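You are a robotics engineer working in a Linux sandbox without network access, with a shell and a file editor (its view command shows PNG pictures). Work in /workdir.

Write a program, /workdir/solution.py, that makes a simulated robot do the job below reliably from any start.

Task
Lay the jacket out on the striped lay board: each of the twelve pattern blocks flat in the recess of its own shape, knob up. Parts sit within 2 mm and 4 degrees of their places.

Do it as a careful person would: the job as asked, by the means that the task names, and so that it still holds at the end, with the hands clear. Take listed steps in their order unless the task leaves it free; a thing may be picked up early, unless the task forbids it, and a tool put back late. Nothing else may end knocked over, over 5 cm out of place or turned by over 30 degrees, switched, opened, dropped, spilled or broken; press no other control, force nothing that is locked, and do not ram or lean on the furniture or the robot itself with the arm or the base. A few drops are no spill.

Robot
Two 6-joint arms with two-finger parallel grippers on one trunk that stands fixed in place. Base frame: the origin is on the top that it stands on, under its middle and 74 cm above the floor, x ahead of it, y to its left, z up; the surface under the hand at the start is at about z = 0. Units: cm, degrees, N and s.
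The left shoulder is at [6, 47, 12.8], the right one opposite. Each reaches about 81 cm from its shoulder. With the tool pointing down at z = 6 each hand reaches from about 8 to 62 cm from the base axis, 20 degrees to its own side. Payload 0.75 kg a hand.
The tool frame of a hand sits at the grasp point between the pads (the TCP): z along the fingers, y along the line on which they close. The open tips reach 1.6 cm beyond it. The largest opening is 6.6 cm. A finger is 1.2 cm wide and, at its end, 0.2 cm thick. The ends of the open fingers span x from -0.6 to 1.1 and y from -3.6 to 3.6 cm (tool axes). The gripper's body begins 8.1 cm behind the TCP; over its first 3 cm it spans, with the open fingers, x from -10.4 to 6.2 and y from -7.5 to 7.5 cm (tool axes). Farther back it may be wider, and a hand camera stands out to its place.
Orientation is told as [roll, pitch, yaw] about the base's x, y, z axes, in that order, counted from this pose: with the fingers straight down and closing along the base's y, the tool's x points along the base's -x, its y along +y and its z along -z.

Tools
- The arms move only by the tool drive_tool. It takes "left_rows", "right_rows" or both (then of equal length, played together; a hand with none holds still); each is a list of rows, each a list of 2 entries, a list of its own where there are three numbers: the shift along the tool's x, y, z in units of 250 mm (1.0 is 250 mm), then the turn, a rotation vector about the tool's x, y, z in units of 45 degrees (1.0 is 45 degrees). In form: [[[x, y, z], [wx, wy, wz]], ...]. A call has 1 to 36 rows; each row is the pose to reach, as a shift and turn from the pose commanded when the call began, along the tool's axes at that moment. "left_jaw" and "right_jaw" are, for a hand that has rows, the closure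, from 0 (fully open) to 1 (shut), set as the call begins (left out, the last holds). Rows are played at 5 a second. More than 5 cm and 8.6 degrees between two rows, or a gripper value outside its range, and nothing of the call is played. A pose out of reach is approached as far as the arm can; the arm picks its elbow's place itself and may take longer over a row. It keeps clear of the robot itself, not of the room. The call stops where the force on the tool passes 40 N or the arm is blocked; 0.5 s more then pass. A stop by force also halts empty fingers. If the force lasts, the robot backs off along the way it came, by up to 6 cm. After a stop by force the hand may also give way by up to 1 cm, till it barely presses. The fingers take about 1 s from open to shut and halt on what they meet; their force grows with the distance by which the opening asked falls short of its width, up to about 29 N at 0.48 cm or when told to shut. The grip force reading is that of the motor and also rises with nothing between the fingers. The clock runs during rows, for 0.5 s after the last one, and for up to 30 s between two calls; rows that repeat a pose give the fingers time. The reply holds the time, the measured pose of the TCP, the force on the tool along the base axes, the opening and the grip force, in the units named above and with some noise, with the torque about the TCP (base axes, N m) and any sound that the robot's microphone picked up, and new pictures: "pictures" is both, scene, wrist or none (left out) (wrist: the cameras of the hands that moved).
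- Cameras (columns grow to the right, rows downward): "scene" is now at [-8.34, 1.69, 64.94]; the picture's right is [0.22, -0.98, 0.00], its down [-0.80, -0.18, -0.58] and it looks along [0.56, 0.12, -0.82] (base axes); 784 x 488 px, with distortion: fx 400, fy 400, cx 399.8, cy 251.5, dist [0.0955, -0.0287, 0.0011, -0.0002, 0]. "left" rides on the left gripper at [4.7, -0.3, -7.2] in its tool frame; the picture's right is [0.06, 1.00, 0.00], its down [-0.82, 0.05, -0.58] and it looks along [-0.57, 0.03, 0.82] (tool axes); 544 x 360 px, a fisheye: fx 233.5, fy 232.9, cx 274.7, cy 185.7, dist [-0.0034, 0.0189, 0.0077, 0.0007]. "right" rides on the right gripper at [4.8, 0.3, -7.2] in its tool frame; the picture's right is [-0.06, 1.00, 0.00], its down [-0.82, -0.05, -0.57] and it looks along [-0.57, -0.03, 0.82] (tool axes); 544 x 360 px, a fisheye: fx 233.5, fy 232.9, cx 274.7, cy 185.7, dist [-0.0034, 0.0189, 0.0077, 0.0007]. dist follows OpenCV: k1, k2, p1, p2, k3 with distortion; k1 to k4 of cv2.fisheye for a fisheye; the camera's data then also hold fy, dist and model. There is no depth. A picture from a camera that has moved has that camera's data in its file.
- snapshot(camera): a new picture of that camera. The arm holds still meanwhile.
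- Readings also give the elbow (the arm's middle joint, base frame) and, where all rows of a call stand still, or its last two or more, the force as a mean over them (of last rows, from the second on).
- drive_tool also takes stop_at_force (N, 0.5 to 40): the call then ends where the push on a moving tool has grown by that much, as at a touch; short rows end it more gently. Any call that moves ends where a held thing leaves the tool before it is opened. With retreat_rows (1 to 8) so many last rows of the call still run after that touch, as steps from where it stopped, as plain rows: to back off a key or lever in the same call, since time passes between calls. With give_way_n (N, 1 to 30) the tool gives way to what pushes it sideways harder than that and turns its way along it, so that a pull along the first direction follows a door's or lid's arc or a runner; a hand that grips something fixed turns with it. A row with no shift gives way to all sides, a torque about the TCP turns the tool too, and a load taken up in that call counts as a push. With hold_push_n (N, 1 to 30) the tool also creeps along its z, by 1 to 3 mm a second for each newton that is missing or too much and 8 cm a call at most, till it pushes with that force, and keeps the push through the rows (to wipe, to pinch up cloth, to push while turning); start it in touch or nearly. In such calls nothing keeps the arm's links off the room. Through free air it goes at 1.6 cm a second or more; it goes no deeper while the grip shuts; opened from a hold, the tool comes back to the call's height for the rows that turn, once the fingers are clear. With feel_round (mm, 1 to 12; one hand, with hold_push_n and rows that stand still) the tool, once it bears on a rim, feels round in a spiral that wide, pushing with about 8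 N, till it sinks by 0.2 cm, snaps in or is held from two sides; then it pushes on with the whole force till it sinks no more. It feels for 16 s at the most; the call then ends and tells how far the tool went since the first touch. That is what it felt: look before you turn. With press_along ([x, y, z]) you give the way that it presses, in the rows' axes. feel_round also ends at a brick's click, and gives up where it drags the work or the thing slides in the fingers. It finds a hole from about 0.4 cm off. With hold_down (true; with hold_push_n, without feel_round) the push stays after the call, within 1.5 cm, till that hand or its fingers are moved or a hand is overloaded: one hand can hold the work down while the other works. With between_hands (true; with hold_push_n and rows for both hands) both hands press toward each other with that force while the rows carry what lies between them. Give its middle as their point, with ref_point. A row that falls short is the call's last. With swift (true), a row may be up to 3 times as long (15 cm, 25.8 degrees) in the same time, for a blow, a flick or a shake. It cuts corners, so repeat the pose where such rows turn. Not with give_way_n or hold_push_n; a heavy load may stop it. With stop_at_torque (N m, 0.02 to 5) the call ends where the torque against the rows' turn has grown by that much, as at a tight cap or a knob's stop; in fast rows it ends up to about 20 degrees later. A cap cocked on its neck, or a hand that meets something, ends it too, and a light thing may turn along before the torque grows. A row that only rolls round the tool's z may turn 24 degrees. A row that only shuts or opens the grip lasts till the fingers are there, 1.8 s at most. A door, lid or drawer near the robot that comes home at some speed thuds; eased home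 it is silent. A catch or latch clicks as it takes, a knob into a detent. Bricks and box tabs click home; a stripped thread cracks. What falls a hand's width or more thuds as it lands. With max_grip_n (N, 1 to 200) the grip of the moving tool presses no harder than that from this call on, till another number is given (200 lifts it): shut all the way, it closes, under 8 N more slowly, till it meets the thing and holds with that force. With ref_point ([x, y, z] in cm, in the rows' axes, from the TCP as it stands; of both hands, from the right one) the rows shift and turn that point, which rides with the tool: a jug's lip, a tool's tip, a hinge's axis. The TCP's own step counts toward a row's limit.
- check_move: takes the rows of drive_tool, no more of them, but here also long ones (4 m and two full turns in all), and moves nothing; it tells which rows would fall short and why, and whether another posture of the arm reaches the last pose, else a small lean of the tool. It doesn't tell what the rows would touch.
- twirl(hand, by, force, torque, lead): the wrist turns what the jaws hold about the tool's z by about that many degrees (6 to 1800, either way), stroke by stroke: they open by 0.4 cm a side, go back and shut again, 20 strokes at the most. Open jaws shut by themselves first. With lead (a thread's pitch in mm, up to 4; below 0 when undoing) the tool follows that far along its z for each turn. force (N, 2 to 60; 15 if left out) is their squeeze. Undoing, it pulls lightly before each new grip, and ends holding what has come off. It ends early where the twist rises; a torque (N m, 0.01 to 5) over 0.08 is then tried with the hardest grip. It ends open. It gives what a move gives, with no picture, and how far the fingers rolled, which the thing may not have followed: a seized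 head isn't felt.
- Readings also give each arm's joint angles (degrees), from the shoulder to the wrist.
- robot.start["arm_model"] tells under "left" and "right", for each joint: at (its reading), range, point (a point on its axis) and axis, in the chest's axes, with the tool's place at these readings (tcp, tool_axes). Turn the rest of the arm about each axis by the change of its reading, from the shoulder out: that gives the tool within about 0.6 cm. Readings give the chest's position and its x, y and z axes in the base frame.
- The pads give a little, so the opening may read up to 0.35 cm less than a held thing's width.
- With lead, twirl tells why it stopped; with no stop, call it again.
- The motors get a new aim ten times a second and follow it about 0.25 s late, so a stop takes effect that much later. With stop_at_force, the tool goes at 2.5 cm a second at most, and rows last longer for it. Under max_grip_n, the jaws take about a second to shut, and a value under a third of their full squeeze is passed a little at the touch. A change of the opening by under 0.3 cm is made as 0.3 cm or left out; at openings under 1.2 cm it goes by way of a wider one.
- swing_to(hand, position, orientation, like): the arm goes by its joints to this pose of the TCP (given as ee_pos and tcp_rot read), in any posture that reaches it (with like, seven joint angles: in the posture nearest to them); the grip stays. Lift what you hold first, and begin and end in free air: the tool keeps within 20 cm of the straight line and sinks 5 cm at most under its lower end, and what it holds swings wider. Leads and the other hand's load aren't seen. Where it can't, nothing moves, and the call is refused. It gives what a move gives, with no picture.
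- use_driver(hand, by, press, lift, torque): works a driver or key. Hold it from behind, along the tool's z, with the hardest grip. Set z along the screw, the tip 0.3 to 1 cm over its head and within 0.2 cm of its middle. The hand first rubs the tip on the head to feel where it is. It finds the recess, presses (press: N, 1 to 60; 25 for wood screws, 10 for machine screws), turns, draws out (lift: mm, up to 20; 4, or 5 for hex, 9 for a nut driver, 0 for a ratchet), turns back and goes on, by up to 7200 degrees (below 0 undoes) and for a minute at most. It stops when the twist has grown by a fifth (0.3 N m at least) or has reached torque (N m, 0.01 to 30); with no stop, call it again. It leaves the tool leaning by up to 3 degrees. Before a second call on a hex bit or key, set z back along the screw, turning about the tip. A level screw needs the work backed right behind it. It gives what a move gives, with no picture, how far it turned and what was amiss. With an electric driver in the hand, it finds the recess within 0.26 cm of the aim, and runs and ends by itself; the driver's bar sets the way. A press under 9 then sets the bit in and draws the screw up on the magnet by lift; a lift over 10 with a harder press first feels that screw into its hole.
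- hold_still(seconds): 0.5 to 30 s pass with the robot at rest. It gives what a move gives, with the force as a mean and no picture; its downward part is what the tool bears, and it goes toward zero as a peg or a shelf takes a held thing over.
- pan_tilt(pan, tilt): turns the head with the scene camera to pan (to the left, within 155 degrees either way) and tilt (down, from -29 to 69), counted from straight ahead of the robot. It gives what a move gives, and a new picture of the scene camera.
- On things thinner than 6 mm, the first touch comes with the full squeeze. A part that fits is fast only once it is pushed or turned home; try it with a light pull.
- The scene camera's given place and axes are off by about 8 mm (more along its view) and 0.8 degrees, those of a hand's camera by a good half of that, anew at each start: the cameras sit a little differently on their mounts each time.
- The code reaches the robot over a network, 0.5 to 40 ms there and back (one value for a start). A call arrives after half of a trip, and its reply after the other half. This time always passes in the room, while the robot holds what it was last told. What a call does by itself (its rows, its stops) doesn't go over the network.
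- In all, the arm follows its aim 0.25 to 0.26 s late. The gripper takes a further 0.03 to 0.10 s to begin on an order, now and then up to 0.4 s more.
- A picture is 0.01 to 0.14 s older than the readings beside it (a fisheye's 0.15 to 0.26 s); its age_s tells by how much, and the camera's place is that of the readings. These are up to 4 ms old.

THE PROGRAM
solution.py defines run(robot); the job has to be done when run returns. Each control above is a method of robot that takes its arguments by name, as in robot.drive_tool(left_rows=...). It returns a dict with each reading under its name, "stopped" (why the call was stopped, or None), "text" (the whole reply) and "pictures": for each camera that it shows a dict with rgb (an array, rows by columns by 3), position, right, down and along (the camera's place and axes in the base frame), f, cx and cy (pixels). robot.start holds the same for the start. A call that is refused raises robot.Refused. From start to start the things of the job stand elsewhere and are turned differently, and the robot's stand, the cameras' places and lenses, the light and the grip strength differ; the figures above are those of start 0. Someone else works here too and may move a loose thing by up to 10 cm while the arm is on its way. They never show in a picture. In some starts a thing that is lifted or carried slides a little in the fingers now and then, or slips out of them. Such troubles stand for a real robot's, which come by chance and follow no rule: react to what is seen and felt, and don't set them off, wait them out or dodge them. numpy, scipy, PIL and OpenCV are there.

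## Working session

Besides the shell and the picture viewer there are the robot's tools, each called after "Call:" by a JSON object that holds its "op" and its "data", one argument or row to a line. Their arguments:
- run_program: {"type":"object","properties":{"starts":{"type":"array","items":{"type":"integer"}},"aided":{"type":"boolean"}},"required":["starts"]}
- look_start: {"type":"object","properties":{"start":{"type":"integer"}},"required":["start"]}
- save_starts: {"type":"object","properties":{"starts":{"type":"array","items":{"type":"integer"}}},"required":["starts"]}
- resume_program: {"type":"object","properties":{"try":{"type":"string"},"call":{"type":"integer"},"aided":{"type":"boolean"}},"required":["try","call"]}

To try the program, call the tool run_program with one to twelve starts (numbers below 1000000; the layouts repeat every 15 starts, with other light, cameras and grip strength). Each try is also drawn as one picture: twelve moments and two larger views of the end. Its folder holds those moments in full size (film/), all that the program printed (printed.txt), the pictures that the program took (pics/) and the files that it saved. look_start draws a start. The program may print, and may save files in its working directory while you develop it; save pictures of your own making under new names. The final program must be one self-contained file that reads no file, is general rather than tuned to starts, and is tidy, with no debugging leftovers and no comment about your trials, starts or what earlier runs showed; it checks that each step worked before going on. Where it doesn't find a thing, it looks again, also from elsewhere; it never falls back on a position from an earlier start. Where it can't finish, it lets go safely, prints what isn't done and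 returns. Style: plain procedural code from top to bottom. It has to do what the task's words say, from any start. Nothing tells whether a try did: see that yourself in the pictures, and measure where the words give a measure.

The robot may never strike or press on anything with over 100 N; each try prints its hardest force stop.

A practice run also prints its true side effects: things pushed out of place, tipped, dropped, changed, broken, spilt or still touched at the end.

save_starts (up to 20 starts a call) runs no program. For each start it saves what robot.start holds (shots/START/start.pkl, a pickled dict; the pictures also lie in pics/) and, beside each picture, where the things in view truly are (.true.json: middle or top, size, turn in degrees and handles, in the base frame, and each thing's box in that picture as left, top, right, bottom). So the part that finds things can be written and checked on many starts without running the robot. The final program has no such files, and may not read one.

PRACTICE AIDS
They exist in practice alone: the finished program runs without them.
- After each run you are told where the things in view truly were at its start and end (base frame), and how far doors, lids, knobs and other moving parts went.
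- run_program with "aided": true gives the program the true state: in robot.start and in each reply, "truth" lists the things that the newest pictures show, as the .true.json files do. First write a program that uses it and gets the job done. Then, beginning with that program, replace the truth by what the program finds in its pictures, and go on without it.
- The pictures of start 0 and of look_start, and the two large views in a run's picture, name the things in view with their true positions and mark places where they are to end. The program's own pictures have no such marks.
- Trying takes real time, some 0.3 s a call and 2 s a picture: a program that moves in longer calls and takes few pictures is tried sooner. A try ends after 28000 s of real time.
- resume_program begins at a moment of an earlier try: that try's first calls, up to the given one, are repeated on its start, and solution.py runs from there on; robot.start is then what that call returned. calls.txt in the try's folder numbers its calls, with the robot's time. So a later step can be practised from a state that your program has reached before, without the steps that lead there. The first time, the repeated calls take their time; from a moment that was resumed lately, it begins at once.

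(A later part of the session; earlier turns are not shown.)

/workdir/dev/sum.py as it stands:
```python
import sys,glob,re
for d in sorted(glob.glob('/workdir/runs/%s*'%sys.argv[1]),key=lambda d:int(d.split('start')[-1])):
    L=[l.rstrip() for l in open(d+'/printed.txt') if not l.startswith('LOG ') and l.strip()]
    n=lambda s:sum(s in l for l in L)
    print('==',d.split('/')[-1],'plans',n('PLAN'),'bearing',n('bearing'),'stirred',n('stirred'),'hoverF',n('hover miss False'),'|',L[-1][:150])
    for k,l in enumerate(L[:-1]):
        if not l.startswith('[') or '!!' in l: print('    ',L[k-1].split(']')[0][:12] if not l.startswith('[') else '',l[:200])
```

```bash
cd /workdir; python3 dev/sum.py 012; grep -c "^LOG" runs/012_start*/printed.txt | tr '\n' ' '; ls runs/012_start4; tail -12 solution.py; grep -v -E "^\[[0-9]+ [0-9]+s\]    +(head)|^LOG" runs/012_start10/printed.txt | grep -n -B6 -A8 "out of its" | cut -c1-150 | head -70
```

```text
== 012_start4 plans 18 bearing 11 stirred 1 hoverF 0 | Not in their recesses: tan pocket.
== 012_start5 plans 13 bearing 14 stirred 7 hoverF 0 | All twelve blocks lie flat in their recesses.
== 012_start6 plans 15 bearing 13 stirred 8 hoverF 0 | All twelve blocks lie flat in their recesses.
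== 012_start7 plans 15 bearing 13 stirred 8 hoverF 0 | All twelve blocks lie flat in their recesses.
== 012_start8 plans 14 bearing 12 stirred 3 hoverF 2 | All twelve blocks lie flat in their recesses.
== 012_start9 plans 16 bearing 13 stirred 4 hoverF 0 | All twelve blocks lie flat in their recesses.
     [124 278s Taking stock, as the green backpart doesn't lie flat in its recess.
     [337 690s Taking stock, as the tan forepart doesn't lie flat in its recess.
== 012_start10 plans 21 bearing 17 stirred 9 hoverF 0 | Not in their recesses: tan forepart.
     [434 833s The tan forepart is out of its recess.
     [462 882s Taking stock, as the tan forepart doesn't lie flat in its recess.
     [493 945s The tan forepart is out of its recess.
     [523 1007s The tan forepart is out of its recess.
     [553 1070s The tan forepart is out of its recess.
== 012_start11 plans 16 bearing 13 stirred 5 hoverF 0 | All twelve blocks lie flat in their recesses.
== 012_start12 plans 15 bearing 12 stirred 3 hoverF 0 | All twelve blocks lie flat in their recesses.
     [155 330s Taking stock, as the green sleeve isn't where it was seen.
== 012_start13 plans 15 bearing 12 stirred 5 hoverF 0 | All twelve blocks lie flat in their recesses.
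== 012_start14 plans 17 bearing 15 stirred 7 hoverF 0 | All twelve blocks lie flat in their recesses.
      [376 703s] !! stopped in row 8 (left hand): the held thing left the tool; the commanded pose is now the measured one []
     [376 703s Taking stock, as the left arm stopped short: stopped in row 8 (left hand): the held thing left the tool; the commanded pose is now the measured one.
     [417 795s Taking stock, as the tan backpart doesn't lie flat in its recess.
== 012_start15 plans 14 bearing 13 stirred 3 hoverF 0 | All twelve blocks lie flat in their recesses.
runs/012_start10/printed.txt:0 runs/012_start11/printed.txt:0 runs/012_start12/printed.txt:0 runs/012_start13/printed.txt:0 runs/012_start14/printed.txt:0 runs/012_start15/printed.txt:0 runs/012_start4/printed.txt:0 runs/012_start5/printed.txt:0 runs/012_start6/printed.txt:0 runs/012_start7/printed.txt:0 runs/012_start8/printed.txt:0 runs/012_start9/printed.txt:0 calls.txt
film
film.png
pics
printed.txt
solution.py
                if "sound" in l or "heard" in l: dbg("!!", l)
            return reply
        return call
plain_run = run
def run(robot):
    try: plain_run(robot)
    finally:
        if not getattr(robot, "replay", False):
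            import lzma, base64, json
            print("LOG", base64.b64encode(lzma.compress(json.dumps(DBG["log"], default=lambda a: np.asarray(a).tolist()).encode())).decode())
            print(" " * 2500)
STOP_TRIES, STOP_SEATED = 8, 99
326-[430 826s]   confirm <0.1 -0.4 -1.0 mm -0.18 0.11 -0.02>
327-[432 830s]    fit green undersleeve 163 0.99 <0.4 -0.4 -0.5 mm 1.25 -0.68 0.14>
328-[432 830s]   confirm <0.4 -0.4 -0.5 mm 1.25 -0.68 0.14>
329-[434 833s]    fit tan forepart 216 0.83 <-0.5 -1.8 -0.8 mm -0.06 -0.12 0.10>
330-[434 833s]       free 216 0.83 <-0.5 -1.8 -0.9 mm -0.08 -0.12 0.10>
331-[434 833s]   confirm <-0.5 -1.8 -0.8 mm -0.06 -0.12 0.10>
332:The tan forepart is out of its recess.
333-[436 836s]    fit tan sleeve 166 0.84 <-0.7 -0.4 -1.4 mm 0.97 -0.10 -0.40>
334-[436 836s]       free 167 0.85 <-0.8 -0.5 -1.6 mm 0.99 -0.29 -0.37>
335-[436 836s]   confirm <-0.7 -0.4 -1.4 mm 0.97 -0.10 -0.40>
336-[438 844s] check board 1380 0.94 <-0.2 0.1 0.2 mm -0.14 -0.02 0.02>
337-[438 844s] found tan forepart 0.92 (38.35 1.32 3.04 yaw 173.2 tilt 0.0)
338-[438 844s] PLAN tan forepart right tilt 12 heading -90 seat (38.35 1.32 3.04 yaw 173.2 tilt 0.0) -> (38.82 1.21 2.40 yaw 172.8 tilt 0.0)
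339-[440 852s]    fit tan forepart 221 0.84 <-0.2 -0.2 -0.6 mm -0.34 -0.05 0.00>
340-[440 852s]       free 222 0.84 <-0.2 -0.2 -0.6 mm -0.35 -0.06 0.00>
--
385-[489 938s]    fit tan pocket 93 1.00 <0.0 -0.3 -0.9 mm -0.16 0.08 0.05>
386-[489 938s]   confirm <0.0 -0.3 -0.9 mm -0.16 0.08 0.05>
387-[491 942s]    fit green undersleeve 164 1.00 <0.5 -0.6 -0.6 mm 1.38 -0.85 0.19>
388-[491 942s]   confirm <0.5 -0.6 -0.6 mm 1.38 -0.85 0.19>
389-[493 945s]    fit tan forepart 230 0.87 <-0.6 -1.8 -1.1 mm 0.04 0.40 -0.21>
390-[493 945s]   confirm <-0.6 -1.8 -1.1 mm 0.04 0.40 -0.21>
391:The tan forepart is out of its recess.
392-[495 948s]    fit tan sleeve 165 0.84 <-1.0 -0.5 -2.0 mm 1.45 -0.44 -0.56>
393-[495 948s]       free 167 0.85 <-1.3 -0.6 -2.4 mm 1.25 -0.93 -0.50>
394-[495 948s]   confirm <-1.0 -0.5 -2.0 mm 1.45 -0.44 -0.56>
395-[497 956s] check board 1373 0.93 <-0.2 0.1 0.4 mm -0.19 -0.03 0.00>
396-[497 956s] found tan forepart 0.91 (38.37 1.32 3.04 yaw 173.2 tilt 0.0)
397-[497 956s] PLAN tan forepart left tilt 4 heading 90 seat (38.37 1.32 3.04 yaw 173.2 tilt 0.0) -> (38.82 1.21 2.40 yaw 172.8 tilt 0.0)
398-[499 964s]    fit tan forepart 252 1.00 <-0.0 0.1 -0.3 mm -0.01 -0.01 0.00>
399-[499 964s]     candidate tan forepart 0.93
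--
420-[519 1001s]   confirm <0.0 -0.2 -1.1 mm -0.16 -0.04 -0.11>
421-[521 1004s]    fit green undersleeve 161 0.98 <0.7 -0.7 -0.7 mm 1.26 -0.69 0.17>
422-[521 1004s]   confirm <0.7 -0.7 -0.7 mm 1.26 -0.69 0.17>
423-[523 1007s]    fit tan forepart 219 0.84 <-0.6 -1.9 -1.2 mm 0.10 0.39 -0.22>
424-[523 1007s]       free 219 0.84 <-0.6 -2.0 -1.3 mm 0.05 0.48 -0.24>
425-[523 1007s]   confirm <-0.6 -1.9 -1.2 mm 0.10 0.39 -0.22>
426:The tan forepart is out of its recess.
427-[525 1010s]    fit tan sleeve 161 0.82 <-1.0 -0.6 -2.1 mm 1.51 -0.30 -0.62>
428-[525 1010s]       free 163 0.83 <-1.4 -0.7 -2.6 mm 1.31 -0.61 -0.58>
429-[525 1010s]   confirm <-1.0 -0.6 -2.1 mm 1.51 -0.30 -0.62>
430-[527 1019s] check board 1377 0.93 <-0.1 0.2 0.6 mm -0.22 -0.06 -0.00>
431-[527 1019s] found tan forepart 0.91 (38.37 1.32 3.05 yaw 173.2 tilt 0.0)
432-[527 1019s] PLAN tan forepart left tilt 4 heading 90 seat (38.37 1.32 3.05 yaw 173.2 tilt 0.0) -> (38.82 1.21 2.40 yaw 172.8 tilt 0.0)
433-[529 1027s]    fit tan forepart 253 1.00 <0.0 0.1 -0.3 mm 0.02 0.07 0.02>
434-[529 1027s]     candidate tan forepart 0.93
--
454-[549 1063s]    fit tan pocket 93 1.00 <0.0 -0.1 -1.2 mm -0.13 0.02 -0.07>
455-[549 1063s]   confirm <0.0 -0.1 -1.2 mm -0.13 0.02 -0.07>
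456-[551 1067s]    fit green undersleeve 162 0.99 <0.6 -0.8 -0.7 mm 1.33 -0.78 0.23>
457-[551 1067s]   confirm <0.6 -0.8 -0.7 mm 1.33 -0.78 0.23>
458-[553 1070s]    fit tan forepart 228 0.86 <-0.8 -2.1 -1.4 mm 0.13 0.37 -0.23>
459-[553 1070s]   confirm <-0.8 -2.1 -1.4 mm 0.13 0.37 -0.23>
460:The tan forepart is out of its recess.
461-[555 1073s]    fit tan sleeve 163 0.83 <-0.8 -0.6 -2.0 mm 1.27 -0.23 -0.52>
462-[555 1073s]       free 164 0.83 <-1.2 -0.8 -2.6 mm 0.69 -0.70 -0.47>
463-[555 1073s]   confirm <-0.8 -0.6 -2.0 mm 1.27 -0.23 -0.52>
464-[557 1081s] check board 1375 0.93 <-0.1 0.3 0.5 mm -0.26 -0.05 -0.02>
465-[557 1081s] found tan forepart 0.91 (38.37 1.32 3.04 yaw 173.3 tilt 0.0)
466-Not in their recesses: tan forepart.
```

```bash
cd /workdir && ls && wc -l src/*.py && cat src/1_model.py
```

```text
dev
pics
runs
shots
solution.py
src
src_bak_008
start0
v
  232 src/1_model.py
  343 src/2_vision.py
  261 src/3_arm.py
  204 src/4_setup.py
  178 src/5_plan.py
  259 src/6_work.py
  164 src/7_job.py
 1641 total
"""Lays the twelve pattern blocks of the jacket into the recesses of the lay board.

The head camera finds the board and the blocks. Each arm is calibrated against the board
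with its hand camera. Then block after block is looked at closely, taken by its knob,
lined up over its recess, eased in and checked.

Lengths are in cm and angles in radians. A pose is a 4 x 4 matrix. A block's frame lies at
the foot of its knob and the board's frame in the middle of its top, both with z upward.
"""
import cv2
import numpy as np
from scipy.optimize import least_squares
from scipy.spatial.transform import Rotation

DEG = np.pi / 180
inv = np.linalg.inv
norm = np.linalg.norm

# ---------------------------------------------------------------- the things of the job

BOARD_HALF = np.array([19.0, 13.5])
BOARD_TOP = 2.3
RECESS_DEPTH = 0.65
RECESS_PLAY = 0.067
PLATE = 0.75
KNOB_RADIUS = 0.6
KNOB_HEIGHT = 1.95

# Outlines about the knob, counterclockwise.
OUTLINES = {
    "forepart": [(-6.86, -1.77), (-6.46, -2.57), (-5.48, -2.97), (0.65, -2.77), (5.3, -2.98),
                 (6.13, -2.48), (6.25, -1.49), (7.33, -1.09), (8.64, -0.79), (7.94, 1.62),
                 (6.52, 1.33), (5.13, 1.43), (4.35, 2.01), (4.44, 3.22), (1.62, 2.82),
                 (-0.83, 2.82), (-6.86, 3.22)],
    "backpart": [(-7.89, -0.52), (-7.6, -1.12), (-7.48, -2.12), (-3.36, -2.12), (1.61, -1.83),
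                 (7.6, -2.11), (7.6, 2.28), (1.59, 1.79), (-0.88, 1.99), (-3.38, 2.48),
                 (-4.0, 1.99), (-5.38, 1.79), (-7.09, 2.08)],
    "sleeve": [(-4.48, 2.02), (-5.58, 1.33), (-6.09, 0.32), (-5.99, -0.49), (-5.19, -1.5),
               (-3.98, -2.18), (0.98, -2.09), (6.2, -1.29), (6.5, 1.62), (1.0, 1.72),
               (-3.49, 2.41)],
    "undersleeve": [(-5.06, -0.85), (0.21, -1.44), (5.53, -1.43), (4.85, -0.57), (4.34, 0.46),
                    (4.44, 1.56), (-0.07, 1.16), (-5.27, 1.46)],
    "collar": [(-4.59, -0.77), (-3.41, -1.37), (-1.46, -0.98), (0.04, -0.85), (1.41, -0.96),
               (3.44, -1.36), (4.6, -0.77), (4.0, 1.03), (0.0, 1.23), (-4.0, 1.03)],
    "belt": [(-4.0, 0.0), (-3.1, -1.0), (3.1, -1.0), (4.0, 0.0), (3.1, 1.0), (-3.1, 1.0)],
    "pocket": [(-2.04, -1.8), (1.35, -1.8), (1.86, -1.5), (2.17, -1.0), (2.17, 1.0),
               (1.86, 1.5), (1.35, 1.8), (-2.04, 1.8)],
}

# The recesses: paint and shape of the block, whether the shape is mirrored, where its knob
# lies on the board, and the turns (degrees) in which it fits.
RECESSES = [
    ("tan", "forepart", False, (-10.871, -9.508), (0,)),
    ("green", "forepart", True, (-9.092, 9.223), (0,)),
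    ("green", "backpart", False, (-9.836, -3.291), (0,)),
    ("tan", "backpart", True, (-10.126, 2.882), (0,)),
    ("tan", "sleeve", False, (4.79, -10.298), (0,)),
    ("green", "sleeve", True, (5.198, 10.03), (0,)),
    ("green", "undersleeve", False, (4.058, -5.459), (0,)),
    ("tan", "undersleeve", True, (4.328, 5.307), (0,)),
    ("tan", "collar", False, (3.591, -1.542), (0,)),
    ("tan", "belt", False, (3.19, 1.673), (0, 180)),
    ("tan", "pocket", False, (14.713, 3.572), (0,)),
    ("tan", "pocket", False, (14.835, -3.602), (180,)),
]

# ---------------------------------------------------------------- the robot

SIDES = {"left": 1, "right": -1}
SHOULDER = np.array([6.0, 47.0, 12.8])
UPPER_ARM, FOREARM, HAND = 30.586, 30.006, 19.974
ELBOW_CRANK = 11.22 * DEG
FINGERS_DOWN = np.diag([-1.0, 1.0, -1.0])
FULL_OPENING = 6.6

# Joints: waist, shoulder, elbow, forearm roll, wrist pitch and spin.
JOINT_LOW = np.array([-170, -90, 6, -95, 4, -172]) * DEG
JOINT_HIGH = np.array([170, 80.5, 160, 95, 124, 172]) * DEG
JOINT_TOLERANCE = np.array([0.04, 0.04, 0.05, 0.05, 0.05, 0.08]) * DEG
PARKED = np.array([0, -13, 93.5, 0, 99.5, 0]) * DEG

# Points on the outside of a hand, in the tool frame.
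HAND_HULL = np.array([(x, side * y, z) for side in (1, -1) for x, y, z in (
    (0.35, 1.2, 1.6), (1.6, 3.5, -2), (3, 3, -4.6), (3, 6, -4.6), (5.9, 0, -6.7), (5.9, 1.8, -6.7),
    (6.2, 2, -8.1), (2.2, 5, -8.1), (2.2, 7.5, -9), (-2.2, 7.5, -9), (-6, 2, -8.1),
    (-10.6, 0.5, -9), (4, 2, -12))])

# A hand camera on its mount: its place, and its right, down and along, in the tool frame.
MOUNTS = {
    "left": ([4.76, -0.31, -7.15], [[0.061, 0.9981, -0.0006], [-0.8172, 0.0496, -0.5743],
                                    [-0.5731, 0.0355, 0.8187]]),
    "right": ([4.72, 0.29, -7.17], [[-0.0587, 0.9983, -0.0008], [-0.8169, -0.0485, -0.5748],
                                    [-0.5738, -0.0331, 0.8183]]),
}
FISHEYE_RADIUS = 260

# A finger as the hand camera sees it, in the tool frame with the jaws shut: its sharp
# edges (ridge, tip, inner edge), and a rough outline of all that it hides.
FINGER_EDGES = [((1.39, 1.37, -1.16), (0.9, 0.22, 1.34)), ((0.6, 0, 1.6), (0.05, 0, 1.6)),
                ((-0.29, 0.04, 1.22), (-1.69, 0.43, -2.61))]
FINGER_SHADOW = [(0.85, 0, 1.6), (0.85, 0.1, 1.6), (1.45, 1.5, -1.4), (3.05, 0.9, -4.6),
                 (3.05, 2.5, -4.6), (3.05, 4.5, -4.6), (3.05, 12, -4.6), (-3, 12, -7.5),
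                 (-3, 0.6, -7), (-1.86, 0.48, -3.1), (-0.15, 0, 1.6)]

# ---------------------------------------------------------------- the way of working

# Pan and tilt of the head (degrees) in the order in which they are tried.
HEAD_POSES = [(0, 58), (0, 69), (35, 58), (-35, 58), (80, 65), (-80, 65)]

# Places from which a hand looks for missing blocks: cm from the shoulder, degrees inward.
SEARCH_POSES = [(46, -10), (46, 20), (46, 50), (40, 80), (22, 100), (22, 50), (22, 0)]

# Views of the board for calibration: turn of the waist away from the board (degrees),
# reach beyond its middle and height (cm), then spin, forearm roll and wrist pitch (degrees).
CALIBRATION_POSES = [(0, -3, 15, 0, 0, 0), (-8, 6, 11, 75, 8, 0), (8, -14, 12, -75, -10, 0),
                     (5, 6, 12, 0, 0, -18), (-5, -8, 15, 40, 0, 10), (0, 0, 13, -40, 10, 0),
                     (0, -10, 18, 0, 0, -10)]

GRIP_POINT = np.array([0.35, 0, 0.9])   # in the tool frame: the middle of the pads
GRIP_HEIGHT = 1.15                      # of that point over the foot of the knob
LOOK_DISTANCE = 6.0                     # from the grip, for the close look at a block
NEAR_DISTANCE = 2.3                     # from the grip, for the last look
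CARRY_Z = 6.7                           # of the top face of a carried block
HOVER = 0.5                             # over the board, for lining a block up
BEARING = 0.4                           # the aim lies so far below what a block bears on
APPROACH_OPENING = 3.6
RELEASE_OPENING = 2.3
MOST_SEATING_TILT = 32                  # degrees that the tool may lean over the board
MOST_TILT = 60                          # and to fetch a far block
MOST_TRIES = 6                          # failed tries after which a block is left
MOST_ROUNDS = 60                        # of planning and acting in one pass
MOST_PASSES = 4                         # of laying the blocks and inspecting them

# The doubt about a pose, along and about the thing's own axes.
LEVEL_SPREAD = [0.6, 0.6, 0.1, 0.1 * DEG, 0.1 * DEG, 6 * DEG]
LYING_SPREAD = [1, 1, 0.2, 0.6 * DEG, 0.6 * DEG, 8 * DEG]
ASKEW_SPREAD = [1, 1, 0.4, 4 * DEG, 4 * DEG, 8 * DEG]
SEATED_SPREAD = [0.04, 0.04, 0.005, 0.05 * DEG, 0.05 * DEG, 0.3 * DEG]
HELD_SPREAD = [0.15, 0.15, 0.08, 0.8 * DEG, 0.8 * DEG, 3 * DEG]
FREE_SPREAD = [0.6, 0.6, 0.6, 8 * DEG, 8 * DEG, 8 * DEG]
BOARD_SPREAD = [0.4, 0.4, 0.3, 0.5 * DEG, 0.5 * DEG, 0.7 * DEG]


# ---------------------------------------------------------------- geometry

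def make_pose(rotation, position):
    pose = np.eye(4)
    pose[:3, :3] = rotation
    pose[:3, 3] = position
    return pose


def from_motion(motion):
    """The pose of a shift (three numbers) and a rotation vector (three more)."""
    return make_pose(Rotation.from_rotvec(motion[3:]).as_matrix(), motion[:3])


def to_motion(pose):
    return np.r_[pose[:3, 3], Rotation.from_matrix(pose[:3, :3]).as_rotvec()]


def level_pose(x, y, z, yaw=0.0):
    c, s = np.cos(yaw), np.sin(yaw)
    return np.array([[c, -s, 0, x], [s, c, 0, y], [0, 0, 1, z], [0, 0, 0, 1.0]])


def pitched(angle):
    c, s = np.cos(angle), np.sin(angle)
    return np.array([[c, 0, s, 0], [0, 1, 0, 0], [-s, 0, c, 0], [0, 0, 0, 1.0]])


def raised(pose, height):
    return level_pose(0, 0, height) @ pose


def yaw_of(pose):
    return np.arctan2(pose[1, 0], pose[0, 0])


def tilt_of(pose):
    return np.arccos(np.clip(abs(pose[2, 2]), 0, 1))


def wrapped(angle):
    return (angle + np.pi) % (2 * np.pi) - np.pi


def placed(pose, points):
    return np.asarray(points) @ pose[:3, :3].T + pose[:3, 3]


def at_height(points, z):
    return np.c_[points[:, :2], np.broadcast_to(z, len(points))]


def ramp(value, low, high):
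    return np.clip((value - low) / (high - low), 0, 1)


def grown(outline, margin):
    along = np.roll(outline, -1, 0) - outline
    after = np.c_[along[:, 1], -along[:, 0]] / norm(along, axis=1)[:, None]
    before = np.roll(after, 1, 0)
    return outline + margin * (after + before) / (1 + np.sum(after * before, 1))[:, None]


def edge_points(outline, step):
    """Points along an outline, clear of its corners, and their outward normals."""
    points, normals = [], []
    for start, end in zip(outline, np.roll(outline, -1, 0)):
        length = norm(end - start)
        along = (end - start) / length
        for distance in np.linspace(0.12, length - 0.12, max(2, int(length / step))):
            points.append([*(start + distance * along), 0])
            normals.append([along[1], -along[0], 0])
    return np.array(points), np.array(normals)


def build_seats():
    """One entry for each recess. The block that belongs in it is called its kind."""
    seats = []
    for paint, shape, mirrored, (x, y), turns in RECESSES:
        outline = np.array(OUTLINES[shape])
        if mirrored:
            outline = outline[::-1] * [-1, 1]
        kind = {"name": f"{paint} {shape}", "paint": paint, "outline": outline,
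                "edge": edge_points(outline, 0.15), "radius": norm(outline, axis=1).max()}
        poses = [level_pose(x, y, PLATE - RECESS_DEPTH, turn * DEG) for turn in turns]
        recess = placed(poses[0], at_height(grown(outline, RECESS_PLAY), 0))[:, :2]
        seats.append({"kind": kind, "poses": poses, "recess": recess,
                      "edge": edge_points(recess, 0.25), "block": None})
    return seats
```

```bash
cd /workdir && cat src/2_vision.py
```

```text
# ---------------------------------------------------------------- pictures

def project(view, points):
    """The pixels of points that are given in the camera's frame."""
    k = view["dist"]
    x, y, z = points[..., 0], points[..., 1], points[..., 2]
    if view["model"] == "fisheye":
        radius = np.hypot(x, y) + 1e-9
        angle = np.minimum(np.arctan2(radius, z), 1.6)
        a2 = angle * angle
        scale = angle * (1 + a2 * (k[0] + a2 * (k[1] + a2 * (k[2] + a2 * k[3])))) / radius
        u, v = x * scale, y * scale
    else:
        x, y = x / np.maximum(z, 1e-3), y / np.maximum(z, 1e-3)
        r2 = np.minimum(x * x + y * y, 3)
        scale = 1 + r2 * (k[0] + r2 * (k[1] + r2 * k[4]))
        u = x * scale + 2 * k[2] * x * y + k[3] * (r2 + 2 * x * x)
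        v = y * scale + 2 * k[3] * x * y + k[2] * (r2 + 2 * y * y)
    pixels = np.stack([u * view["f"] + view["cx"], v * view["fy"] + view["cy"]], -1)
    return np.clip(pixels, -5000, 5000)


def pixels_of(view, pose, points):
    """The pixels of points of a thing whose pose in the base frame is given."""
    return project(view, placed(inv(view["camera"]) @ pose, points))


def sample(image, pixels):
    grid = np.atleast_2d(pixels[..., 0]), np.atleast_2d(pixels[..., 1])
    values = cv2.remap(image, *(axis.astype(np.float32) for axis in grid), cv2.INTER_LINEAR)
    return values.reshape(pixels.shape[:-1] + image.shape[2:])


def make_view(picture, camera, balance):
    """A picture with its camera's pose, the maps to search in and the mask of clear sight."""
    colour = cv2.GaussianBlur(picture["rgb"].astype(np.float32), (0, 0), 0.6)
    colour *= np.float32(balance)
    red, green, blue = np.moveaxis(np.log(cv2.GaussianBlur(colour, (0, 0), 0.5) + 8), 2, 0)
    greenish = ramp(green - red, 0.06, 0.18) * ramp(colour[..., 1], 45, 70)
    tan = (ramp(green - red + 0.35 * (green - blue), -0.115, -0.065) * (1 - greenish)
           * ramp(green - blue, 0.06, 0.12) * ramp(colour[..., 1], 70, 95))
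    clear = np.ones(tan.shape, np.float32)
    if picture["model"] == "fisheye":
        rows, columns = np.indices(tan.shape)
        clear[np.hypot(columns - picture["cx"], rows - picture["cy"]) > FISHEYE_RADIUS] = 0
    return dict(picture, camera=camera, colour=colour, clear=clear, tan=tan, green=greenish,
                bright=colour[..., 1].copy(), white=colour.min(2), warmth=green - blue,
                blue=colour[..., 2] - colour[..., 0], yellow=colour[..., 1] - colour[..., 2],
                greenness=colour @ np.float32([-0.8, 1, -0.15]))


def hide(view, pixels, margin):
    """Takes a polygon of the picture out of the mask of clear sight."""
    polygon = [np.round(pixels).astype(np.int32)]
    cv2.fillPoly(view["clear"], polygon, 0)
    cv2.polylines(view["clear"], polygon, True, 0, 2 * margin + 1)


def finger_points(points, opening, side):
    return (np.array(points) + [0, opening / 2, 0]) * [1, side, 1]


def hide_fingers(view, tool, opening):
    for side in (1, -1):
        hide(view, pixels_of(view, tool, finger_points(FINGER_SHADOW, opening, side)), 3)


def hide_knob(view, pose):
    angles = np.arange(0, 360, 30) * DEG
    ring = KNOB_RADIUS * np.c_[np.cos(angles), np.sin(angles)]
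    pixels = pixels_of(view, pose, np.vstack([at_height(ring, 0), at_height(ring, KNOB_HEIGHT)]))
    hide(view, cv2.convexHull(pixels.astype(np.float32))[:, 0], 1)


def without_block(view, kind, pose):
    """A copy of the view in which what that block covers is masked."""
    view = dict(view, clear=view["clear"].copy())
    for z in (0, -PLATE / 2, -PLATE):
        hide(view, pixels_of(view, pose, at_height(kind["edge"][0][::3], z)), 2)
    hide_knob(view, pose)
    return view


# ---------------------------------------------------------------- fitting edges

def make_edges(points, normals, feature, step, paint=None):
    """Model edges across which a map of the view falls outward by at least that step."""
    return {"points": points, "normals": normals, "feature": feature, "step": step,
            "paint": paint}


def edge_pixels(view, pose, edges):
    """Where the edges lie in the picture, and their outward normals there."""
    points, normals = edges["points"], edges["normals"]
    along = edges.get("along", np.cross([0, 0, 1], normals))
    pixels = pixels_of(view, pose, points)
    tangent = pixels_of(view, pose, points + 0.01 * along) - pixels
    across = np.c_[-tangent[:, 1], tangent[:, 0]] / (norm(tangent, axis=1)[:, None] + 1e-12)
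    outward = np.sum((pixels_of(view, pose, points + 0.01 * normals) - pixels) * across, 1)
    return pixels, across * np.sign(outward)[:, None]


def match_edges(view, pose, edges, reach):
    """Seeks each edge point across its edge. Also tells how many of them are in sight."""
    pixels, across = edge_pixels(view, pose, edges)
    steps = np.arange(-reach - 1.5, reach + 1.6, 0.5)
    line = pixels[:, None] + steps[:, None] * across[:, None]
    profile, clear = sample(view[edges["feature"]], line), sample(view["clear"], line) > 0.99
    fall = (profile[:, :-4] - profile[:, 4:]) * (clear[:, :-4] & clear[:, 4:])
    steps = steps[2:-2]
    best = np.clip((fall * (1 - 0.5 * (steps / (reach + 1)) ** 2)).argmax(1), 1, len(steps) - 2)
    before, peak, after = (fall[np.arange(len(best)), best + k] for k in (-1, 0, 1))
    curve = np.minimum(before - 2 * peak + after, -1e-6)
    offset = steps[best] + 0.5 * np.clip(0.5 * (before - after) / curve, -1, 1)
    target = pixels + offset[:, None] * across
    middle = clear.shape[1] // 2
    in_sight = clear[:, middle - 3] & clear[:, middle + 3]
    found = in_sight & (peak > edges["step"]) & (before > 0) & (after > 0)
    if edges["paint"]:
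        found &= sample(view[edges["paint"]], target - 2 * across) > 0.3
    return edges["points"][found], target[found], across[found], in_sight.sum()


def fit_pose(view, pose, groups, reaches, expected, spread):
    """Moves a pose till its edges lie on those of the picture.

    It is held near the expected pose; spread is the doubt about that, along and about the
    thing's own axes. The result holds the pose, how many edge points agree with it, their
    share of those in sight, and the information (inverse covariance) that they give.
    """
    prior = np.diag(1 / np.asarray(spread, float) ** 2)
    for reach in reaches:
        matches = [match_edges(view, pose, edges, reach) for edges in groups
                   if len(edges["points"])]
        points, targets, across = (np.vstack([m[k] for m in matches]) for k in range(3))
        noise = max(0.4, reach / 5)
        for _ in range(3):
            pixels = pixels_of(view, pose, points)
            miss = np.sum((targets - pixels) * across, 1)
            slope = np.stack([np.sum((pixels_of(view, pose, points + 1e-4 * axis) - pixels)
                                     * across, 1) / 1e-4 for axis in np.eye(3)], 1)
            jacobian = np.c_[slope, np.cross(points, slope)]
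            weight = 0.15 / (noise ** 2 + miss ** 2)
            information = jacobian.T @ (jacobian * weight[:, None])
            pull = jacobian.T @ (miss * weight) - prior @ to_motion(inv(expected) @ pose)
            pose = pose @ from_motion(np.linalg.solve(information + prior, pull))
    agreeing, in_sight = int(np.sum(np.abs(miss) < 0.8)), sum(m[3] for m in matches)
    return {"pose": pose, "count": agreeing, "in_sight": in_sight,
            "share": agreeing / max(1, in_sight), "information": information}


def fit_fingers(view, opening):
    """The pose of the fingers in a hand camera's picture, fitted near the base frame."""
    view = dict(view, dark=-np.log(view["colour"].max(2) + 25))
    points, along, normals = [], [], []
    for side in (1, -1):
        for (start, end), outward in zip(FINGER_EDGES, ((1, 1, 0), (0, -1, 0), (0, -1, 0))):
            start, end = finger_points([start, end], opening, side)
            line = np.linspace(start, end, int(4 + 6 * norm(end - start)))
            points += list(line)
            along += [end - start] * len(line)
            normals += [np.multiply(outward, [1, side, 1])] * len(line)
    edges = dict(make_edges(np.array(points), np.array(normals), "dark", 0.2),
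                 along=np.array(along))
    across = edge_pixels(view, np.eye(4), edges)[1]
    shifts = np.mgrid[-1.5:1.51:0.125, -1.5:1.51:0.125, -0.9:0.91:0.3].reshape(3, -1).T
    pixels = pixels_of(view, np.eye(4), edges["points"] + shifts[:, None])
    contrast = sample(view["dark"], pixels - 3 * across) - sample(view["dark"], pixels + 3 * across)
    start = level_pose(*shifts[np.minimum(contrast, 0.6).mean(1).argmax()])
    return fit_pose(view, start, [edges], (6, 4, 3, 2, 2), np.eye(4), [0.5] * 3 + [0.5 * DEG] * 3)


def board_edges(view, board, seats):
    """What shows of the board: floors of empty recesses, seated blocks and the far rim."""
    eye = placed(inv(board), view["camera"][:3, 3])
    points, normals = edge_points(BOARD_HALF * [(-1, -1), (1, -1), (1, 1), (-1, 1)], 0.3)
    far = np.sum((eye - points) * normals, 1) < -0.5
    groups = [make_edges(points[far], normals[far], "blue", 9)]
    for seat in seats:
        if seat["block"] is None:
            points, normals = seat["edge"]
            wall_shows = np.sum((eye - points) * normals, 1) < 0
            points = at_height(points, np.where(wall_shows, -RECESS_DEPTH, 0))
            edges = make_edges(points, normals, "white", 14)
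        else:
            points, normals = (part[::2] for part in seat["kind"]["edge"])
            edges = top_edges(seat["kind"], placed(seat["block"], points),
                              normals @ seat["block"][:3, :3].T)
        steep = norm(eye[:2] - edges["points"][:, :2], axis=1) < 2.2 * eye[2]
        groups.append(dict(edges, points=edges["points"][steep], normals=edges["normals"][steep]))
    return groups


def fit_board(view, board, seats, reaches, spread):
    return fit_pose(view, board, board_edges(view, board, seats), reaches, board, spread)


def top_edges(kind, points, normals):
    """The edges of a block's painted top."""
    feature = "bright" if kind["paint"] == "tan" else "greenness"
    return make_edges(points, normals, feature, 9, kind["paint"])


def fit_block(view, kind, pose, spread, reaches=(8, 6, 4), lifted=False):
    """Fits a block, first roughly, within those reaches, and then to its sharp edges.

    The wooden side of a lifted block looks much like a tan top, so such a block is fitted
    by its whole silhouette against the board.
    """
    view = dict(view, clear=view["clear"].copy())
    hide_knob(view, pose)
    points, normals = kind["edge"]
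    if lifted and kind["paint"] == "tan":
        side_shows = np.sum((placed(inv(pose), view["camera"][:3, 3]) - points) * normals, 1) > 0
        points = at_height(points, -PLATE * side_shows)
        coloured = make_edges(points, normals, "warmth", 0.1)
        sharp = make_edges(points, normals, "yellow", 7)
    else:
        coloured = make_edges(points, normals, kind["paint"], 0.25)
        sharp = top_edges(kind, points, normals)
    starts = [fit_pose(view, pose, [rough], reaches, pose, spread)["pose"]
              for rough in (coloured, sharp) if reaches] or [pose]
    return max((fit_pose(view, start, [sharp], (3, 2, 2), pose, spread) for start in starts),
               key=lambda fit: fit["count"])


# ---------------------------------------------------------------- finding things

def plan_view(view, image, corner, size, z, cell):
    """An image of the view, drawn onto a level plane: rows go along y and columns along x."""
    x, y = np.meshgrid(*(low + cell * np.arange(int(length / cell))
                         for low, length in zip(corner, size)))
    return sample(image, pixels_of(view, np.eye(4), np.stack([x, y, np.full_like(x, z)], -1)))


def stencil(outlines, yaw, half, cell):
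    """The outlines, turned and filled, in a square image of 2 * half + 1 cells."""
    image = np.zeros((8 * half + 4, 8 * half + 4), np.float32)
    for outline in outlines:
        corners = placed(level_pose(0, 0, 0, yaw), at_height(outline, 0))[:, :2]
        corners = 4 * (corners / cell + half) + 1.5
        cv2.fillPoly(image, [np.round(16 * corners).astype(np.int32)], 1, shift=4)
    return cv2.resize(image, (2 * half + 1, 2 * half + 1), interpolation=cv2.INTER_AREA)


def seek_board(view, seats, corner, size, turns):
    """The level pose at which the pattern of the recesses matches the picture best."""
    cell, half = 0.5, 48
    clear = plan_view(view, view["clear"], corner, size, BOARD_TOP - 0.3, cell)
    image = plan_view(view, view["white"], corner, size, BOARD_TOP - 0.3, cell) * clear
    mean = cv2.GaussianBlur(image, (0, 0), 6) / (cv2.GaussianBlur(clear, (0, 0), 6) + 1e-3)
    image = np.clip(image - mean * clear, -30, 30)
    best = -np.inf
    for yaw in turns:
        pattern = stencil([seat["recess"] for seat in seats], yaw, half, cell)
        pattern -= cv2.GaussianBlur(pattern, (0, 0), 6)
        _, score, _, at = cv2.minMaxLoc(cv2.matchTemplate(image, pattern, cv2.TM_CCORR))
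        if score > best:
            best, pose = score, level_pose(*(corner + cell * np.add(at, half)), BOARD_TOP, yaw)
    return pose


def white_balance(view, board, seats):
    """The gains that make the floors of the empty recesses grey."""
    middles = np.array([seat["poses"][0][:3, 3] for seat in seats if seat["block"] is None])
    pixels = pixels_of(view, board, at_height(middles, -RECESS_DEPTH))
    floors = sample(view["rgb"].astype(np.float32), pixels)[sample(view["clear"], pixels) > 0.99]
    floors = floors[floors.min(1) > 0.7 * floors.min(1).max(initial=0)]
    return np.median(floors.mean(1, keepdims=True) / floors, 0) if len(floors) else np.ones(3)


def match_outline(evidence, kind, around, cell, turns):
    """The best places of a block's outline near some cell of a map of its paint.

    The map is 1 on the paint, -1 off it and 0 where nothing shows. Gives (score, column,
    row, yaw) for each turn; a score of 1 is a block seen whole with bare ground around it.
    """
    half, slack = int((kind["radius"] + 1) / cell), int(around[2] / cell)
    side = 2 * (half + slack) + 1
    patch = cv2.getRectSubPix(np.pad(evidence, 1), (side, side), (around[0] + 1.0, around[1] + 1.0))
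    patterns = kind.setdefault("patterns", {})
    matches = []
    for turn in turns:
        if (turn, cell) not in patterns:
            inside = stencil([kind["outline"]], turn * DEG, half, cell)
            ring = stencil([grown(kind["outline"], 0.7)], turn * DEG, half, cell) - inside
            inside -= cv2.circle(0 * inside, (half, half), int(0.8 / cell), 1, -1) * inside
            patterns[turn, cell] = 0.5 * (inside / inside.sum() - ring / ring.sum())
        scores = cv2.matchTemplate(patch, patterns[turn, cell], cv2.TM_CCORR)
        _, score, _, at = cv2.minMaxLoc(scores)
        matches.append((score, around[0] + at[0] - slack, around[1] + at[1] - slack, turn * DEG))
    return matches


def judge(view, kind, pose, score):
    """Sharpens a candidate and ranks it, up to 1, by its colour, its edges and its dark knob."""
    pixels_per_cm = view["f"] / norm(pose[:3, 3] - view["camera"][:3, 3])
    reach = round(max(3, 0.4 * pixels_per_cm))
    fit = fit_block(view, kind, pose, LEVEL_SPREAD, (reach, max(3, reach - 3)))
    knob, top = (np.median(sample(view["bright"], pixels_of(view, fit["pose"], points)))
                 for points in ([(0, 0, 0.5), (0, 0, 0.8), (0, 0, 1.1)], 0.75 * kind["edge"][0]))
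    pallor = max(0, knob / (top + 1) - 0.4)
    return {"kind": kind, "pose": fit["pose"], "rank": (score + 2 * fit["share"] - 2 * pallor) / 3}


def seek_blocks(view, kinds, corner, size, z, cell):
    """Candidates for blocks of these kinds that lie level at height z."""
    clear = plan_view(view, view["clear"], corner, size, z, cell)
    found = []
    for paint in sorted({kind["paint"] for kind in kinds}):
        painted = plan_view(view, view[paint], corner, size, z, cell) * clear
        joined = cv2.morphologyEx(np.uint8(painted > 0.5), cv2.MORPH_CLOSE, np.ones((3, 3)))
        _, _, boxes, middles = cv2.connectedComponentsWithStats(joined)
        for box, middle in zip(boxes[1:], middles[1:]):
            area = box[4] * cell ** 2
            for kind in kinds:
                own_area = cv2.contourArea(kind["outline"].astype(np.float32))
                if kind["paint"] != paint or not 0.3 * own_area < area < own_area + 150:
                    continue
                misfit = abs(np.log(area / own_area))
                slack = 1.5 if misfit < 0.25 else 5
                matches = match_outline(2 * painted - clear, kind, (*np.round(middle), slack),
                                        cell, range(0, 360, 4))
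                for _ in range(2):
                    score, column, row, yaw = max(matches)
                    x, y = np.add(corner, (cell * column, cell * row))
                    score -= 0.2 * max(0, misfit - 0.15)
                    if score > 0.2:
                        found.append(judge(view, kind, level_pose(x, y, z, yaw), score))
                    matches = [m for m in matches if abs(wrapped(m[3] - yaw)) > 45 * DEG]
    return found


def footprint(block):
    return placed(block["pose"], at_height(block["kind"]["outline"], 0))[:, :2].astype(np.float32)


def overlap(first, second):
    """Whether the knob of one block lies on the other."""
    return any(cv2.pointPolygonTest(footprint(a), tuple(b["pose"][:2, 3]), True) > -0.5
               for a, b in ((first, second), (second, first)))
```

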